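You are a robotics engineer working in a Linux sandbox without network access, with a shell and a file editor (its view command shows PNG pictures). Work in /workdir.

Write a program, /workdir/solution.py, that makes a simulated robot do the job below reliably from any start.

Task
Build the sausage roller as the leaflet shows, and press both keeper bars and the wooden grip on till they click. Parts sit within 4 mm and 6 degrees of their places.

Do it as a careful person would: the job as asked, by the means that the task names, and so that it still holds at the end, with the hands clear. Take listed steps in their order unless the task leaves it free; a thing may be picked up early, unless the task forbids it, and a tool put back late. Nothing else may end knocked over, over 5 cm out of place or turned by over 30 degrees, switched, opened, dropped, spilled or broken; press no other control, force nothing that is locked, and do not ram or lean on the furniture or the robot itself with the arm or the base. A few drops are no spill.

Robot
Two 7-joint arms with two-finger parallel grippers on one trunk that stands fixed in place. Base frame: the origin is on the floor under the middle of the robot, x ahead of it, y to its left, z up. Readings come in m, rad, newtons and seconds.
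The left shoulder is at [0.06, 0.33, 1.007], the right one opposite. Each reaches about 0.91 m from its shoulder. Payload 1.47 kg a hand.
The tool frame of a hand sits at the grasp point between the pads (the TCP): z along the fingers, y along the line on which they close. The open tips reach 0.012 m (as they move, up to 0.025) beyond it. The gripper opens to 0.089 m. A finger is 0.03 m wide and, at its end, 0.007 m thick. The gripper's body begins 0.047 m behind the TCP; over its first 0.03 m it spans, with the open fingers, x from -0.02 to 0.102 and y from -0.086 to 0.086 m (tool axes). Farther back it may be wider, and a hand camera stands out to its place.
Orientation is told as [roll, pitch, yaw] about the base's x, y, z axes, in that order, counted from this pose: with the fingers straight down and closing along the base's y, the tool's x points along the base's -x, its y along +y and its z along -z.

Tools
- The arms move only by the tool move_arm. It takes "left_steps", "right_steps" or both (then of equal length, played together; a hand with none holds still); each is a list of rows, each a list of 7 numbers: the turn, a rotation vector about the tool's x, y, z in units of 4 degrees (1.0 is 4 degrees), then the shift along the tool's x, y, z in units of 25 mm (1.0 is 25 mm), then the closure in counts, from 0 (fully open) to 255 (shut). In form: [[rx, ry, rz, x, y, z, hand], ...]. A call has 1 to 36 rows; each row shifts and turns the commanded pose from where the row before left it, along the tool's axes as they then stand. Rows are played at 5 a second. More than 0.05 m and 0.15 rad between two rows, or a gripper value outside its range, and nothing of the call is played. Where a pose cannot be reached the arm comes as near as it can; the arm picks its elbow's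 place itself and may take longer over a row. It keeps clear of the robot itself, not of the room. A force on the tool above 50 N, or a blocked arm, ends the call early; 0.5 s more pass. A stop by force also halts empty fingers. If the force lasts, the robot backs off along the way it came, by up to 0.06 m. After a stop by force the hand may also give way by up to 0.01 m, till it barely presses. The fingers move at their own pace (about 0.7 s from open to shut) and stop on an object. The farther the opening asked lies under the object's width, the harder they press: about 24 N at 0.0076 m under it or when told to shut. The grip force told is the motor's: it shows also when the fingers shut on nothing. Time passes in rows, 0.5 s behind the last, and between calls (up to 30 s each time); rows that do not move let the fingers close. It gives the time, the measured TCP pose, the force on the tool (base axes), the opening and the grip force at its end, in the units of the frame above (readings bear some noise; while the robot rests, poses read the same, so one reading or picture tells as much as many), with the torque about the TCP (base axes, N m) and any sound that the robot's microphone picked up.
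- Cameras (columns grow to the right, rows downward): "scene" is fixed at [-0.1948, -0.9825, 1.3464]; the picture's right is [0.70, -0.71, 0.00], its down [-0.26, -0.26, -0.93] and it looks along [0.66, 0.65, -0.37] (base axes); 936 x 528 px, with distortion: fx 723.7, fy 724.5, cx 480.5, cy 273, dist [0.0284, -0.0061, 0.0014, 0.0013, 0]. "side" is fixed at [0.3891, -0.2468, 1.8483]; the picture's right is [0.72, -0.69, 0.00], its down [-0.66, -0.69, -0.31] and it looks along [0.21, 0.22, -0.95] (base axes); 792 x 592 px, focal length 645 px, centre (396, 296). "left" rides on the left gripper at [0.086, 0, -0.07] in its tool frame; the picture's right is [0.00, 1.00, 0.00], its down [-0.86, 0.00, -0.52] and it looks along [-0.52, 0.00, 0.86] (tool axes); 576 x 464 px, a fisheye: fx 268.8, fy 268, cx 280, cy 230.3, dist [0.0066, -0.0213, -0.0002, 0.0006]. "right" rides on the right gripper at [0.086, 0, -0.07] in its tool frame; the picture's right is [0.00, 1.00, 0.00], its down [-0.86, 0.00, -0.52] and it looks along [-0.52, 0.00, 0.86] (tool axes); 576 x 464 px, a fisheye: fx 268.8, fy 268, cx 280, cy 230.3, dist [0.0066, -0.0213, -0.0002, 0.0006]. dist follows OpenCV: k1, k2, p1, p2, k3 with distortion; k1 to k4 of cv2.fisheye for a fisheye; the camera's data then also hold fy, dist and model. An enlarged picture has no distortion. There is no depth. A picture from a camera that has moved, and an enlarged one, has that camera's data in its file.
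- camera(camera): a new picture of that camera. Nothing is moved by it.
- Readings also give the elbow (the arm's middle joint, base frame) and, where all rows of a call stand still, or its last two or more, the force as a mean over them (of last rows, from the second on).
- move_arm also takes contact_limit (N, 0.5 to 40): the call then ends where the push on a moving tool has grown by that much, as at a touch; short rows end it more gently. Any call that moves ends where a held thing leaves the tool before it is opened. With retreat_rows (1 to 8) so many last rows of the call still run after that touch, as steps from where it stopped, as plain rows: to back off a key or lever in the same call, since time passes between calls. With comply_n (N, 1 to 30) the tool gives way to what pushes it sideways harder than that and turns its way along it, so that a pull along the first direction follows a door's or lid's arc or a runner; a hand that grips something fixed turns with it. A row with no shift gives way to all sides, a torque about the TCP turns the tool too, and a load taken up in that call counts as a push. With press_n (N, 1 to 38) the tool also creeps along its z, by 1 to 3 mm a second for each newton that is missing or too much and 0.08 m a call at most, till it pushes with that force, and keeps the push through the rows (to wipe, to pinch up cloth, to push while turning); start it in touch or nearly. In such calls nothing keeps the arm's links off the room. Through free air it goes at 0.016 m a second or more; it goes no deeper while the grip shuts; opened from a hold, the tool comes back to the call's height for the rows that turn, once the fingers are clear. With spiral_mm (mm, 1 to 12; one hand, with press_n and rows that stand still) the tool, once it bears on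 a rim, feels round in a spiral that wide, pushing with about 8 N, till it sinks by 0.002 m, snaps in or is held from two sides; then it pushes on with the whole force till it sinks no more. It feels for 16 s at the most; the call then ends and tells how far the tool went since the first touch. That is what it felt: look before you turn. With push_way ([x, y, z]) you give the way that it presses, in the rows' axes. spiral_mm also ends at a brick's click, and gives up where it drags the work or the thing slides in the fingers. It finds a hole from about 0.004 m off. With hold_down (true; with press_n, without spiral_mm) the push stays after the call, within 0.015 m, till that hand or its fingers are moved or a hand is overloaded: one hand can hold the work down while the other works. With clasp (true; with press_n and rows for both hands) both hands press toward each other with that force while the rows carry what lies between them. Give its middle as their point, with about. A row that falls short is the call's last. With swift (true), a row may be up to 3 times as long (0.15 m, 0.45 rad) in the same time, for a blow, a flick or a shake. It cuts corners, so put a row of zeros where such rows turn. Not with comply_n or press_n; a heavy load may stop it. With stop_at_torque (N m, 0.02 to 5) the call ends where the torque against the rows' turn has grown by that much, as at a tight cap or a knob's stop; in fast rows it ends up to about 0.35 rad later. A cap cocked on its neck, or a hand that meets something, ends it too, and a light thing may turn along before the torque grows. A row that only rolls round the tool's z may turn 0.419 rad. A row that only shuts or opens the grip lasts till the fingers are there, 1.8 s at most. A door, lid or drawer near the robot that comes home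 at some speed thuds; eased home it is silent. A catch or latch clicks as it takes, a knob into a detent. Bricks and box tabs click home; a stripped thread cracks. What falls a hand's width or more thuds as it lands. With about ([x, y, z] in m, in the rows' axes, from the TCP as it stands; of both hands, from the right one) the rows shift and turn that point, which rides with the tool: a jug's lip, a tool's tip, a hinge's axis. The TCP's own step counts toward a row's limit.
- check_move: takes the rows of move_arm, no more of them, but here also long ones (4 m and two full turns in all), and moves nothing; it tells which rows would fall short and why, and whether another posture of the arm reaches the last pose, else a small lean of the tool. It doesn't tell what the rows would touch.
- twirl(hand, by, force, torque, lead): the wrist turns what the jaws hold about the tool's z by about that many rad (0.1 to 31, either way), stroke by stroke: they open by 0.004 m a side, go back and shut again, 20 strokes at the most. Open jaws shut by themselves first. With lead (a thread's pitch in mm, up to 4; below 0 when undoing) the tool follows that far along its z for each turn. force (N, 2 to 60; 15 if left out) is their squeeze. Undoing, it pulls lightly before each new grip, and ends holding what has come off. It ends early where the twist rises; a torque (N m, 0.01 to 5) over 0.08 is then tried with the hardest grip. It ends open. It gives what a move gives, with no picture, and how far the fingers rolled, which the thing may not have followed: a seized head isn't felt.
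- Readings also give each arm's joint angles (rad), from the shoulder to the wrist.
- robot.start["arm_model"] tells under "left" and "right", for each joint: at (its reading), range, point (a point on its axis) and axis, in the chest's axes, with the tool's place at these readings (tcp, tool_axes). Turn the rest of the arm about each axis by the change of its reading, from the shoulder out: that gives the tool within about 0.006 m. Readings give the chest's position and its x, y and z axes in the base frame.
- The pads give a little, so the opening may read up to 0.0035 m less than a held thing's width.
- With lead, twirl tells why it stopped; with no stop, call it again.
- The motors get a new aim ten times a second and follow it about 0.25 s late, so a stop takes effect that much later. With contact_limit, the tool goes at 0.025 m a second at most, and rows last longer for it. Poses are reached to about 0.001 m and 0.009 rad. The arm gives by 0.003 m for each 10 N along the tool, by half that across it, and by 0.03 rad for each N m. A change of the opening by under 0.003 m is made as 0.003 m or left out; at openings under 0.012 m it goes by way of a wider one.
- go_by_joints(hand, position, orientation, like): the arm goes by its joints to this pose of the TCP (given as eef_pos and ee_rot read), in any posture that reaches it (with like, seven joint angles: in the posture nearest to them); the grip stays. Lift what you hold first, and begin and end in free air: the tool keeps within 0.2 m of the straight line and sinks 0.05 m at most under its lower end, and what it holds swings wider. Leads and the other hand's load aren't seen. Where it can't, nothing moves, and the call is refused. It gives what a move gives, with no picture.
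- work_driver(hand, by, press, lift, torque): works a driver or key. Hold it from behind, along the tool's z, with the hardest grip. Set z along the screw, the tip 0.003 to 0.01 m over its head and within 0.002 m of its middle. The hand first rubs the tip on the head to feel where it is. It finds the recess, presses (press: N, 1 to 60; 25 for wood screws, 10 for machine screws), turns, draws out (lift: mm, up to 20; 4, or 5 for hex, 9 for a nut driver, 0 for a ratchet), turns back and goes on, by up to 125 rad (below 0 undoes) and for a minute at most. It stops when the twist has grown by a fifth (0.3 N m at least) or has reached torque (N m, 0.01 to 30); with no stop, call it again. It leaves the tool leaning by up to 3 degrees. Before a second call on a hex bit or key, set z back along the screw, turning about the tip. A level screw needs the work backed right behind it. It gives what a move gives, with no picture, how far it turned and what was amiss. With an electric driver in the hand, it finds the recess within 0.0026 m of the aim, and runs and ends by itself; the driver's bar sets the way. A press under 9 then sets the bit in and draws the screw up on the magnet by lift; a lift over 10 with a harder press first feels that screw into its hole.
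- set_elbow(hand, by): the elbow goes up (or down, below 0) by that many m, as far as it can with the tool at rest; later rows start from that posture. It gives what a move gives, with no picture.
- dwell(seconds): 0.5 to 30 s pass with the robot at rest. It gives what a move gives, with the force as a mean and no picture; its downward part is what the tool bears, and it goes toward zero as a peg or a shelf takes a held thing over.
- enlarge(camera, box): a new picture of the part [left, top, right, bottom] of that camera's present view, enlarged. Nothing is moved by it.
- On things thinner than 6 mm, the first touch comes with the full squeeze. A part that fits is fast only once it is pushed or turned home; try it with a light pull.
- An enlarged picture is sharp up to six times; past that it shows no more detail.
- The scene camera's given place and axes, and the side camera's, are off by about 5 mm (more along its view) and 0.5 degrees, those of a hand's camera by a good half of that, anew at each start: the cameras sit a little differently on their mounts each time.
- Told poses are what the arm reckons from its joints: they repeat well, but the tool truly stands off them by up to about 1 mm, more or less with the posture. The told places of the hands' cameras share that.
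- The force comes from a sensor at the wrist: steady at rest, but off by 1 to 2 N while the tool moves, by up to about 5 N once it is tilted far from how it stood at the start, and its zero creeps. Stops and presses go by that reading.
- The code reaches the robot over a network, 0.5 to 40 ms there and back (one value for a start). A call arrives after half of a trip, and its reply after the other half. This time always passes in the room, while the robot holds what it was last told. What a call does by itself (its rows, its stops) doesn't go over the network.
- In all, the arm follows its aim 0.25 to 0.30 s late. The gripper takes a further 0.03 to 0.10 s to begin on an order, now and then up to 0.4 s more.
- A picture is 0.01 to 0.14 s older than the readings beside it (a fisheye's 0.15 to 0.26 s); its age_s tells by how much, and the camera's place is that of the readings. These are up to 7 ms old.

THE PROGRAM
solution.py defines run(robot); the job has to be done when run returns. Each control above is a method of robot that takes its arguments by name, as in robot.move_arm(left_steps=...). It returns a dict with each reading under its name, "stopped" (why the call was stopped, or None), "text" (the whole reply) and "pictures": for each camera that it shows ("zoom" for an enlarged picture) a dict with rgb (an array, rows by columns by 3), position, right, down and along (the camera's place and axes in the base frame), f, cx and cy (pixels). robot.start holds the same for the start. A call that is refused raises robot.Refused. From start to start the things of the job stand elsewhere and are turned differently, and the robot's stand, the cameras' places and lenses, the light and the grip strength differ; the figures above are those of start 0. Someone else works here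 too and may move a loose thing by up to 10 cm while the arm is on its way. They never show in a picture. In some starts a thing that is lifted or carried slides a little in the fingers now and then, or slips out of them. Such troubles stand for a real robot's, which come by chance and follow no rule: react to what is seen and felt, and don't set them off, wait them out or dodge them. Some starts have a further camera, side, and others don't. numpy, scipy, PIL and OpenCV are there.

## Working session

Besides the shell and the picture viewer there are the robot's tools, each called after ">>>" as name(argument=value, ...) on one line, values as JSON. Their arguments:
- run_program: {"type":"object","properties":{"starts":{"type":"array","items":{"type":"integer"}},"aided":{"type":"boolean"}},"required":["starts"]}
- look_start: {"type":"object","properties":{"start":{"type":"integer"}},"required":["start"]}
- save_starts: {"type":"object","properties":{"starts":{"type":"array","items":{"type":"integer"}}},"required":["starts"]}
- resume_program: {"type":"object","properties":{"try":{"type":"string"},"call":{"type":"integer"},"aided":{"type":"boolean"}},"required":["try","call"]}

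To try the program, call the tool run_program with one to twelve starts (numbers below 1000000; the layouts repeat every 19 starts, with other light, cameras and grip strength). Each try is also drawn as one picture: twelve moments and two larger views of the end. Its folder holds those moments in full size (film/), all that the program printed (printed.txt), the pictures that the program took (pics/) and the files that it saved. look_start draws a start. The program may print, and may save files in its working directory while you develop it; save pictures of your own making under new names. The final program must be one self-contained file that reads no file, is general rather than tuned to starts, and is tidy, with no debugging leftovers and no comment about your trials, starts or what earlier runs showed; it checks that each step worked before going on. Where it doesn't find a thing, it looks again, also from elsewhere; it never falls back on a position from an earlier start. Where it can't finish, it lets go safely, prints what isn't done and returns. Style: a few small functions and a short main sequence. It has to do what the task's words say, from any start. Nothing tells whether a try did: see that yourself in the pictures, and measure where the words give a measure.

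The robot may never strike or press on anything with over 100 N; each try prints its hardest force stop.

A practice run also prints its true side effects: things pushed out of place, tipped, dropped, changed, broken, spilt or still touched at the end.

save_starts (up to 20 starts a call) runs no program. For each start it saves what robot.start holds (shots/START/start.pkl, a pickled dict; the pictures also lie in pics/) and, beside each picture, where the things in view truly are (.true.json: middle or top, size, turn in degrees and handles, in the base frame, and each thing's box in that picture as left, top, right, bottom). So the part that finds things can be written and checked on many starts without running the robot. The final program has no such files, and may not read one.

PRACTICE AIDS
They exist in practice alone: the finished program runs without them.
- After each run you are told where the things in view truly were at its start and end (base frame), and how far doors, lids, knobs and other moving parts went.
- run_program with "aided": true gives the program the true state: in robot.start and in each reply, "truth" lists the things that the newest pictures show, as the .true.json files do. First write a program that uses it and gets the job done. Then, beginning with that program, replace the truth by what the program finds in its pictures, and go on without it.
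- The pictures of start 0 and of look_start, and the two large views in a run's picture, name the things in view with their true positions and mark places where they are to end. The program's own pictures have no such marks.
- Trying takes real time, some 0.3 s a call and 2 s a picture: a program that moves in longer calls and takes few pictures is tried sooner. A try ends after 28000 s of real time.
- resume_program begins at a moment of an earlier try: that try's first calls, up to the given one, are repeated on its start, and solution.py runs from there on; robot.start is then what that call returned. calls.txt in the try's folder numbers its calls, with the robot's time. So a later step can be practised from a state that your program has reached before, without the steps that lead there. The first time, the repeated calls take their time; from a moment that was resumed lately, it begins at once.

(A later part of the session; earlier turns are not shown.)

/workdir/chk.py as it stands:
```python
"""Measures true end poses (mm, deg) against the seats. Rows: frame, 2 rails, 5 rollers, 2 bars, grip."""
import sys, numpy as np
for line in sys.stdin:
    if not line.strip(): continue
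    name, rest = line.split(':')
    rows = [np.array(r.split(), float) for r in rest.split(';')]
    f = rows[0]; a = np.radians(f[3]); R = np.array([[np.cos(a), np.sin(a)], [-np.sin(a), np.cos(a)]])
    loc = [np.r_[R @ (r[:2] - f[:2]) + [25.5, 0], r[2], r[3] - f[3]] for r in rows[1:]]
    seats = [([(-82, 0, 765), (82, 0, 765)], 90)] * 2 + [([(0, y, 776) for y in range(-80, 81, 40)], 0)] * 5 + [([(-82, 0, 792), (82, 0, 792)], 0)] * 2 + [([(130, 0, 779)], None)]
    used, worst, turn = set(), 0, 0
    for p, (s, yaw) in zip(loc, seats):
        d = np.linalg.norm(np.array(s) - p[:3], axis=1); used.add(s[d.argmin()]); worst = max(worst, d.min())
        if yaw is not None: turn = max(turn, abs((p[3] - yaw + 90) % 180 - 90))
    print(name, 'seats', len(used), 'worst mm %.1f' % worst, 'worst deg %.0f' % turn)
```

View /workdir/runs/034_start129/film.png

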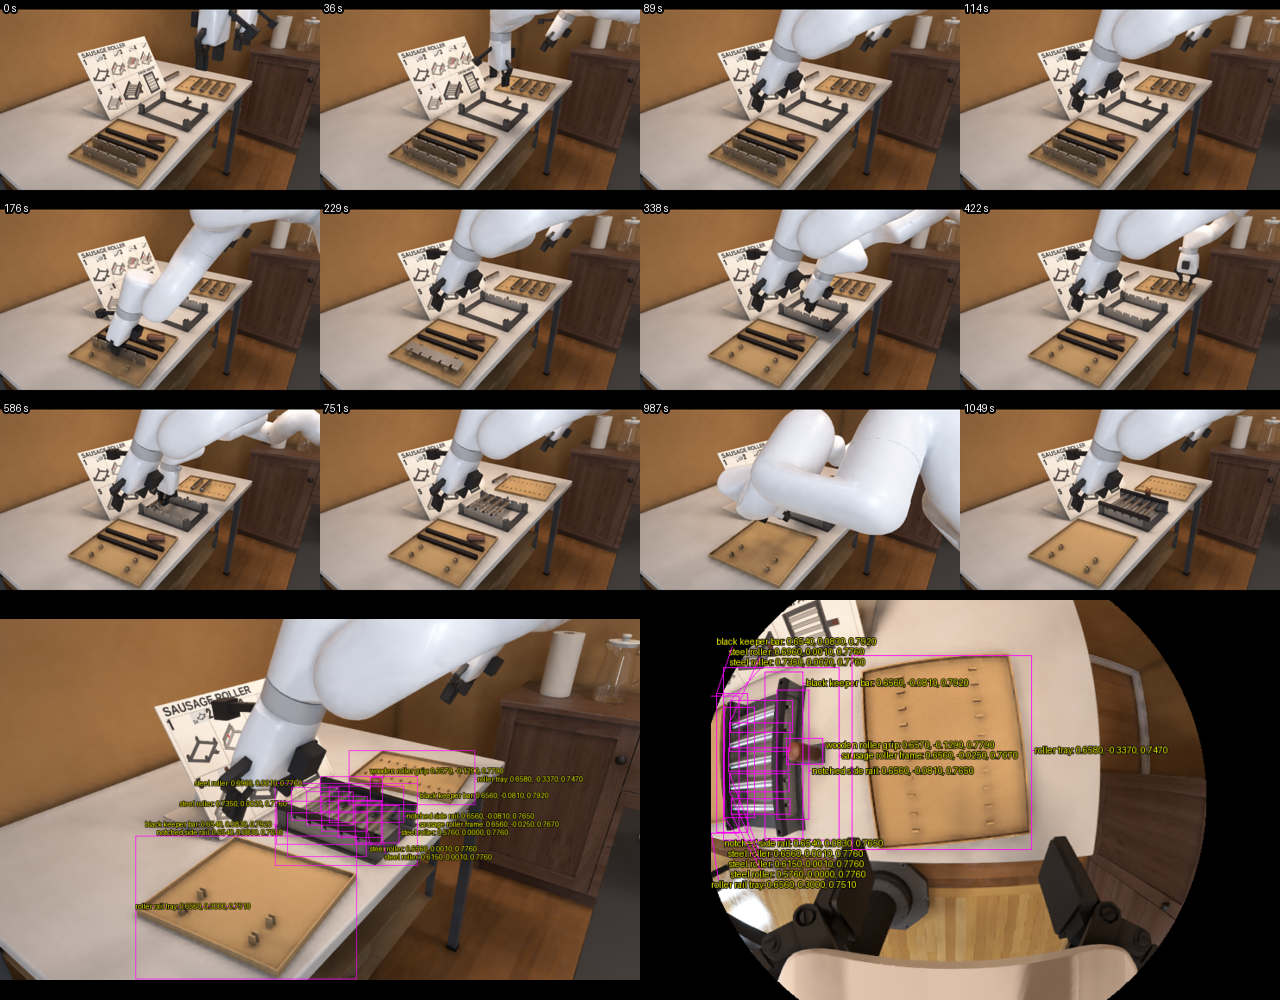

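>>> run_program(starts=[127,128,130,131,132])

```text
start 127: the program ran to its end; ended at 612 s after 374 calls; force stops 0; side effects: none; picture: runs/035_start127/film.png
truly, at the start (base frame, m): sausage roller frame middle [0.7, -0.009, 0.767], turned 84.0 degrees; notched side rail middle [0.722, 0.398, 0.764], turned -6.0 degrees; notched side rail middle [0.717, 0.354, 0.764], turned -6.0 degrees; steel roller middle [0.621, -0.315, 0.755], turned -90.0 degrees; steel roller middle [0.673, -0.315, 0.755], turned -90.0 degrees; steel roller middle [0.725, -0.315, 0.755], turned -90.0 degrees; steel roller middle [0.777, -0.315, 0.755], turned -90.0 degrees; steel roller middle [0.829, -0.315, 0.755], turned -90.0 degrees; black keeper bar middle [0.713, 0.309, 0.751], turned -96.0 degrees; black keeper bar middle [0.708, 0.264, 0.751], turned -96.0 degrees; wooden roller grip middle [0.664, 0.228, 0.758], turned -21.0 degrees; roller rail tray middle [0.712, 0.306, 0.751], turned -96.0 degrees
truly, at the end (base frame, m): sausage roller frame middle [0.7, -0.009, 0.767], turned 84.0 degrees; notched side rail middle [0.707, 0.048, 0.765], turned -6.0 degrees; notched side rail middle [0.688, -0.115, 0.765], turned -6.0 degrees; steel roller middle [0.777, -0.043, 0.776], turned -96.0 degrees; steel roller middle [0.737, -0.038, 0.776], turned -96.0 degrees; steel roller middle [0.697, -0.035, 0.776], turned -97.0 degrees; steel roller middle [0.658, -0.029, 0.776], turned -97.0 degrees; steel roller middle [0.618, -0.024, 0.776], turned -96.0 degrees; black keeper bar middle [0.706, 0.048, 0.792], turned -96.0 degrees; black keeper bar middle [0.688, -0.115, 0.792], turned -96.0 degrees; wooden roller grip middle [0.712, 0.095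, 0.779], turned 81.0 degrees; roller rail tray middle [0.712, 0.305, 0.751], turned -96.0 degrees; roller tray middle [0.722, -0.315, 0.747], turned -90.0 degrees
The sausage roller is built.

start 128: the program ran to its end; ended at 673 s after 423 calls; force stops 0; side effects: none; picture: runs/035_start128/film.png
truly, at the start (base frame, m): sausage roller frame middle [0.704, 0.061, 0.767], turned 93.0 degrees; notched side rail middle [0.691, 0.443, 0.764], turned 0.0 degrees; notched side rail middle [0.691, 0.398, 0.764], turned 0.0 degrees; steel roller middle [0.604, -0.208, 0.755], turned -89.0 degrees; steel roller middle [0.656, -0.207, 0.755], turned -89.0 degrees; steel roller middle [0.708, -0.206, 0.755], turned -89.0 degrees; steel roller middle [0.76, -0.205, 0.755], turned -89.0 degrees; steel roller middle [0.812, -0.205, 0.755], turned -89.0 degrees; black keeper bar middle [0.69, 0.353, 0.751], turned -90.0 degrees; black keeper bar middle [0.69, 0.308, 0.751], turned -90.0 degrees; wooden roller grip middle [0.652, 0.259, 0.758], turned -21.0 degrees
truly, at the end (base frame, m): sausage roller frame middle [0.704, 0.061, 0.767], turned 93.0 degrees; notched side rail middle [0.702, 0.117, 0.765], turned 2.0 degrees; notched side rail middle [0.709, -0.047, 0.765], turned 2.0 degrees; steel roller middle [0.785, 0.038, 0.776], turned -88.0 degrees; steel roller middle [0.745, 0.037, 0.776], turned -88.0 degrees; steel roller middle [0.706, 0.035, 0.776], turned -88.0 degrees; steel roller middle [0.666, 0.034, 0.776], turned -88.0 degrees; steel roller middle [0.626, 0.032, 0.776], turned -88.0 degrees; black keeper bar middle [0.702, 0.117, 0.792], turned -87.0 degrees; black keeper bar middle [0.709, -0.047, 0.792],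 turned -87.0 degrees; wooden roller grip middle [0.7, 0.165, 0.779], turned -124.0 degrees; roller rail tray middle [0.69, 0.35, 0.751], turned -90.0 degrees; roller tray middle [0.709, -0.206, 0.747], turned -89.0 degrees; small grease cup middle [0.72, 0.288, 0.607], turned -90.0 degrees; camp grill knob middle [0.72, 0.411, 0.603], turned -90.0 degrees; burner tube middle [0.723, -0.27, 0.597], turned -90.0 degrees
The sausage roller is built.

start 130: the program ran to its end; ended at 1196 s after 594 calls; force stops 0; side effects: none; picture: runs/035_start130/film.png
truly, at the start (base frame, m): sausage roller frame middle [0.663, -0.089, 0.767], turned -76.0 degrees; notched side rail middle [0.67, 0.326, 0.764], turned -4.0 degrees; notched side rail middle [0.667, 0.281, 0.764], turned -4.0 degrees; steel roller middle [0.561, -0.432, 0.755], turned -87.0 degrees; steel roller middle [0.613, -0.429, 0.755], turned -87.0 degrees; steel roller middle [0.664, -0.427, 0.755], turned -87.0 degrees; steel roller middle [0.716, -0.424, 0.755], turned -87.0 degrees; steel roller middle [0.768, -0.421, 0.755], turned -87.0 degrees; black keeper bar middle [0.664, 0.236, 0.751], turned -94.0 degrees; black keeper bar middle [0.661, 0.192, 0.751], turned -94.0 degrees; wooden roller grip middle [0.622, 0.151, 0.757], turned 83.0 degrees; roller rail tray middle [0.664, 0.233, 0.751], turned -94.0 degrees
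truly, at the end (base frame, m): sausage roller frame middle [0.664, -0.089, 0.767], turned -76.0 degrees; notched side rail middle [0.637, 0.016, 0.765], turned 14.0 degrees; notched side rail middle [0.677, -0.143, 0.765], turned 14.0 degrees; steel roller middle [0.735, -0.044, 0.776], turned 104.0 degrees; steel roller middle [0.696, -0.054, 0.776], turned 104.0 degrees; steel roller middle [0.657, -0.063, 0.776], turned 104.0 degrees; steel roller middle [0.618, -0.074, 0.776], turned 104.0 degrees; steel roller middle [0.58, -0.083, 0.776], turned 104.0 degrees; black keeper bar middle [0.637, 0.016, 0.792], turned -76.0 degrees; black keeper bar middle [0.677, -0.143, 0.792], turned -76.0 degrees; wooden roller grip middle [0.689, -0.19, 0.779], turned 116.0 degrees; roller tray middle [0.666, -0.427, 0.747], turned -87.0 degrees; roller rail tray middle [0.664, 0.233, 0.751], turned -94.0 degrees
Looking again: the left arm did not arrive (stopped in row 16 (left hand): the held thing left the tool; the commanded pose is now the measured one)
Looking again: a part did not come up (stopped in row 4 (right hand): the held thing left the tool; the commanded pose is now the measured one)
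Looking again: the right arm did not arrive (stopped in row 4 (right hand): the held thing left the tool; the commanded pose is now the measured one)
Looking again: the left arm did not arrive (stopped in row 14 (left hand): the held thing left the tool; the commanded pose is now the measured one)
The sausage roller is built.

start 131: the program ran to its end; ended at 670 s after 376 calls; force stops 0; side effects: none; picture: runs/035_start131/film.png
truly, at the start (base frame, m): sausage roller frame middle [0.67, -0.047, 0.767], turned -94.0 degrees; notched side rail middle [0.661, 0.334, 0.764], turned -4.0 degrees; notched side rail middle [0.658, 0.289, 0.764], turned -4.0 degrees; steel roller middle [0.564, -0.365, 0.755], turned -89.0 degrees; steel roller middle [0.616, -0.364, 0.755], turned -89.0 degrees; steel roller middle [0.668, -0.362, 0.755], turned -89.0 degrees; steel roller middle [0.72, -0.361, 0.755], turned -89.0 degrees; steel roller middle [0.772, -0.36, 0.755], turned -89.0 degrees; black keeper bar middle [0.655, 0.245, 0.751], turned -94.0 degrees; black keeper bar middle [0.652, 0.2, 0.751], turned -94.0 degrees; wooden roller grip middle [0.605, 0.136, 0.758], turned 5.0 degrees; roller tray middle [0.669, -0.362, 0.747], turned -89.0 degrees
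truly, at the end (base frame, m): sausage roller frame middle [0.67, -0.047, 0.767], turned -94.0 degrees; notched side rail middle [0.676, 0.06, 0.765], turned -4.0 degrees; notched side rail middle [0.665, -0.103, 0.765], turned -4.0 degrees; steel roller middle [0.751, -0.026, 0.776], turned 86.0 degrees; steel roller middle [0.711, -0.024, 0.776], turned 86.0 degrees; steel roller middle [0.671, -0.021, 0.776], turned 86.0 degrees; steel roller middle [0.631, -0.018, 0.776], turned 86.0 degrees; steel roller middle [0.591, -0.015, 0.776], turned 86.0 degrees; black keeper bar middle [0.677, 0.061, 0.792], turned -94.0 degrees; black keeper bar middle [0.666, -0.103, 0.792], turned -94.0 degrees; wooden roller grip middle [0.663, -0.151, 0.779], turned 24.0 degrees; roller tray middle [0.663, -0.362, 0.747], turned -89.0 degrees; roller rail tray middle [0.655, 0.24, 0.751], turned -94.0 degrees
The sausage roller is built.

start 132: the program ran to its end; ended at 705 s after 404 calls; force stops 0; side effects: none; picture: runs/035_start132/film.png
truly, at the start (base frame, m): sausage roller frame middle [0.686, 0.03, 0.767], turned -90.0 degrees; notched side rail middle [0.665, 0.422, 0.764], turned 2.0 degrees; notched side rail middle [0.667, 0.377, 0.764], turned 2.0 degrees; steel roller middle [0.558, -0.261, 0.755], turned -82.0 degrees; steel roller middle [0.61, -0.254, 0.755], turned -82.0 degrees; steel roller middle [0.661, -0.246, 0.755], turned -82.0 degrees; steel roller middle [0.712, -0.239, 0.755], turned -82.0 degrees; steel roller middle [0.764, -0.232, 0.755], turned -82.0 degrees; black keeper bar middle [0.669, 0.332, 0.751], turned -88.0 degrees; black keeper bar middle [0.67, 0.288, 0.751], turned -88.0 degrees; wooden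 roller grip middle [0.697, 0.243, 0.758], turned 74.0 degrees; roller tray middle [0.661, -0.246, 0.747], turned -82.0 degrees; roller rail tray middle [0.669, 0.329, 0.751], turned -88.0 degrees
truly, at the end (base frame, m): sausage roller frame middle [0.686, 0.03, 0.767], turned -90.0 degrees; notched side rail middle [0.685, -0.027, 0.765], turned 0.0 degrees; notched side rail middle [0.686, 0.137, 0.765], turned 0.0 degrees; steel roller middle [0.766, 0.055, 0.776], turned -90.0 degrees; steel roller middle [0.725, 0.054, 0.776], turned 90.0 degrees; steel roller middle [0.686, 0.056, 0.776], turned -90.0 degrees; steel roller middle [0.646, 0.056, 0.776], turned -90.0 degrees; steel roller middle [0.606, 0.056, 0.776], turned -90.0 degrees; black keeper bar middle [0.686, -0.027, 0.792], turned -90.0 degrees; black keeper bar middle [0.686, 0.137, 0.792], turned -90.0 degrees; wooden roller grip middle [0.686, -0.075, 0.779], turned 38.0 degrees; roller rail tray middle [0.669, 0.328, 0.751], turned -88.0 degrees; roller tray middle [0.657, -0.247, 0.747], turned -82.0 degrees
The sausage roller is built.
```

```bash
cd /workdir && python chk.py <<'E'
127: 700 -9 767 84; 707 48 765 -6; 688 -115 765 -6; 777 -43 776 -96; 737 -38 776 -96; 697 -35 776 -97; 658 -29 776 -97; 618 -24 776 -96; 706 48 792 -96; 688 -115 792 -96; 712 95 779 81
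128: 704 61 767 93; 702 117 765 2; 709 -47 765 2; 785 38 776 -88; 745 37 776 -88; 706 35 776 -88; 666 34 776 -88; 626 32 776 -88; 702 117 792 -87; 709 -47 792 -87; 700 165 779 -124
130: 664 -89 767 -76; 637 16 765 14; 677 -143 765 14; 735 -44 776 104; 696 -54 776 104; 657 -63 776 104; 618 -74 776 104; 580 -83 776 104; 637 16 792 -76; 677 -143 792 -76; 689 -190 779 116
131: 670 -47 767 -94; 676 60 765 -4; 665 -103 765 -4; 751 -26 776 86; 711 -24 776 86; 671 -21 776 86; 631 -18 776 86; 591 -15 776 86; 677 61 792 -94; 666 -103 792 -94; 663 -151 779 24
132: 686 30 767 -90; 685 -27 765 0; 686 137 765 0; 766 55 776 -90; 725 54 776 90; 686 56 776 -90; 646 56 776 -90; 606 56 776 -90; 686 -27 792 -90; 686 137 792 -90; 686 -75 779 38
E
cmp solution.py final_034.py && echo same
grep -nE "truth|open\(|pickle|imwrite|np\.save|\.save\(|start [0-9]|trial|debug|TODO|dev_" solution.py; echo ---; grep -n "print(" solution.py; echo ---; sed -n 1,25p solution.py; echo ...; sed -n 1455,1570p solution.py; awk 'length>120' solution.py | wc -l; python -m pyflakes solution.py 2>&1 | head
```

```text
127 seats 10 worst mm 2.0 worst deg 1
128 seats 10 worst mm 1.7 worst deg 1
130 seats 10 worst mm 1.5 worst deg 0
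131 seats 10 worst mm 1.5 worst deg 0
132 seats 10 worst mm 1.8 worst deg 0
same
---
1563:            print(f"Looking again: {trouble}")
1570:    print(f"Not fitted: {todo}." if todo else "The sausage roller is built.")
---
"""Builds the sausage roller. Lengths are in mm, angles in degrees, poses are 4 x 4 matrices."""
from collections import namedtuple
from contextlib import suppress
from copy import copy
from functools import cache
from itertools import product
from operator import attrgetter

import cv2
import numpy as np
from numpy.linalg import inv, norm
from scipy.spatial.transform import Rotation

X, Y, Z = np.eye(3)
SIGNS = (-1, 1)
TABLE = 740


# Geometry

def turn(vector):
    return Rotation.from_rotvec(vector, degrees=True).as_matrix()


def pose(at=(0, 0, 0), axes=np.eye(3)):
...
    lower(bench, arm, "bar", seat @ pose(4 * Y))
    T = arm.T @ arm.held
    views = close_views(arm, "bar", T, [])
    astray(bench, views, Thing("bar", T), seat)
    T = pose([*T[:2, 3], (bench.frame.T @ seat)[2, 3] + 10], heading(T))
    T = by_holes(views, fit(views, "bar", T, ON_PEGS, heading(T)).T, T)
    arm.held = inv(arm.T) @ pose(T[:3, 3], heading(T))
    arm.settle(bench.frame.T @ raised(seat, 14) @ inv(arm.held), carry(arm.held, ends("bar")))
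    return ease(arm, raised(arm.aim, -13))


def insert(bench, arm, kind, seat):
    """Lower the held part into its seat; where it catches, lift it and try a little to one side."""
    sideways = heading(arm.aim)[:, int(kind == "rail")] @ bench.frame.T[:3, :3]
    for attempt, offset in enumerate((0, 0, *both(1.2, 2.2))):
        place = pose(offset * sideways) @ seat
        if kind == "rail":
            short = enter_rail(bench, arm, place, 0.7 if attempt else 0.2)
        else:
            short = enter_bar(bench, arm, place) if kind == "bar" else lower(bench, arm, kind, place)
        if short < (8 if kind == "grip" else 4) and is_seated(bench, arm, kind, seat):
            return
        arm.go(raised(arm.aim, ENTRY[kind] + 10 - short), step=5, rest=3)
    raise Trouble(f"a {kind} does not go into its seat")


def press_home(arm, part):
    """Press straight down on a part's middle with the shut fingers till there is a click, unless it stands too high."""
    touch = tips_on(raised(part.T, 7 if part.kind == "bar" else 33)[:3, 3], arm.aim[:3, :3])
    arm.grip(0)
    arm.settle(raised(touch, 22), [25 * Z], 1)
    if ease(arm, touch, limit=3) > (4 if part.kind == "bar" else 10) and not arm.clicked:
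        raise Trouble(f"a {part.kind} stands too high to be pressed")
    for force in (24, 32):
        if not arm.clicked:
            bear_down(arm, force, comply_n=3)
    back_off(arm)


def in_frame(bench, part):
    return (abs(carry(inv(bench.frame.T), part.core())[:, :2]) < [100, 130]).all(1).any()


def choose(bench, kind, goal):
    """A loose part for a goal and its first transfer. Gives None where something had to be moved first."""
    parts = sorted((part for part in bench.loose if part.kind == kind or in_frame(bench, part)),
                   key=lambda part: (part.score < SURE[part.kind], not in_frame(bench, part),
                                     -round(part.T[2, 3] / 15), part.T[0, 3]))
    if not parts or parts[0].score < SURE[parts[0].kind] and bench.surveys[-1] != len(bench.filled):
        raise Trouble(f"no {kind} was found for sure")
    awkward = 2.5 if kind in ("rail", "bar") and not bench.drawn_near else 30
    if not plan_transfer(bench.arms, Thing(kind, goal), goal, bench.built(), limit=awkward):
        bench.drawn_near = True
        return slide(bench, bench.frame, -30 * X)
    for part in parts[:1] if in_frame(bench, parts[0]) else parts:
        if plan := part.kind == kind and plan_route(bench.arms, part, goal, bench.things(part)):
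            bench.doubted.append(part)
            return part, plan
    bench.doubted.append(parts[0])
    return shift(bench, parts[0], goal if parts[0].kind == kind else None)


def install(bench, kind):
    """Put a part of this kind into the farthest seat that lacks one, or take a step toward that."""
    shoulder = bench.arms[kind == "roller"].shoulder
    index = max(bench.missing(kind), key=lambda seat: norm(bench.seated(seat).T[:3, 3] - shoulder))
    goal = bench.seated(index).T
    if not (choice := choose(bench, kind, goal)):
        return
    plan = fetch(bench, *choice, goal)
    arm, options = plan.arm, goal @ likenesses(kind)
    seat = inv(bench.frame.T) @ options[np.argmin(norm((options - plan.give @ arm.held)[:, :3, :3], axis=(1, 2)))]
    carry_to(bench, arm, raised(plan.give, ENTRY[kind] + 14))
    arm.clicked = False
    insert(bench, arm, kind, seat)
    let_go(arm, plan.release)
    if not is_seated(bench, arm, kind, seat):
        raise Trouble(f"a {kind} did not stay in its seat")
    if kind in ("bar", "grip"):
        press_home(arm, bench.seated(index))
        if not arm.clicked:  # A bar looks the same upside down, but clicks only one way up.
            return bench.loose.append(Thing(kind, bench.seated(index).T @ spun(180 * X * (kind == "bar")), LYING))
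    bench.filled.append(index)


def withdraw(bench):
    """Set down whatever is held, and bring both hands home."""
    for arm in sorted(bench.arms, key=lambda arm: bool(arm.kind)):
        arm.play([], rest=1)
        if arm.kind and arm.holds():
            set_down(bench, arm)
        elif arm.T[2, 3] < TABLE + 150:
            let_go(arm, arm.width + 8)
        arm.kind = None
        arm.park()


def run(robot):
    bench, stages = Bench(robot), []
    while bench.missing(*PARTS) and stages.count(len(bench.filled)) < 14:
        stages.append(len(bench.filled))
        try:
            if not bench.surveyed:
                withdraw(bench)
                survey(bench)
            with suppress(NewPlan):
                install(bench, bench.due())
        except (Trouble, robot.Refused) as trouble:
            print(f"Looking again: {trouble}")
            bench.surveyed = False
    for _ in range(3):
        with suppress(Trouble, robot.Refused):
            withdraw(bench)
            break
    todo = ", ".join(SEATS[seat][0] for seat in bench.missing(*PARTS))
    print(f"Not fitted: {todo}." if todo else "The sausage roller is built.")
0
python3.13: No module named pyflakes
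```

View /workdir/runs/035_start130/film.png

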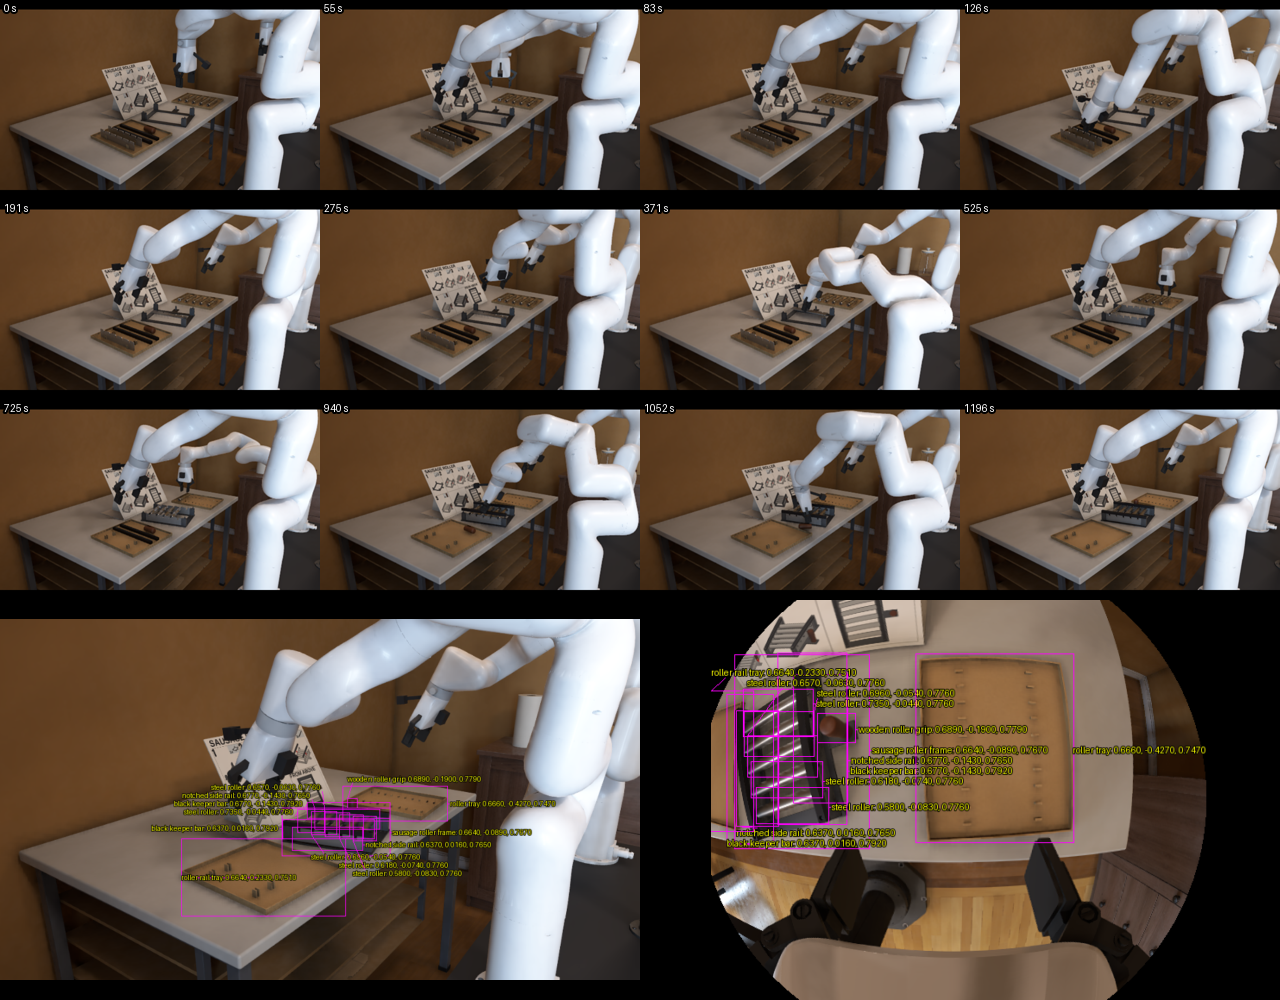

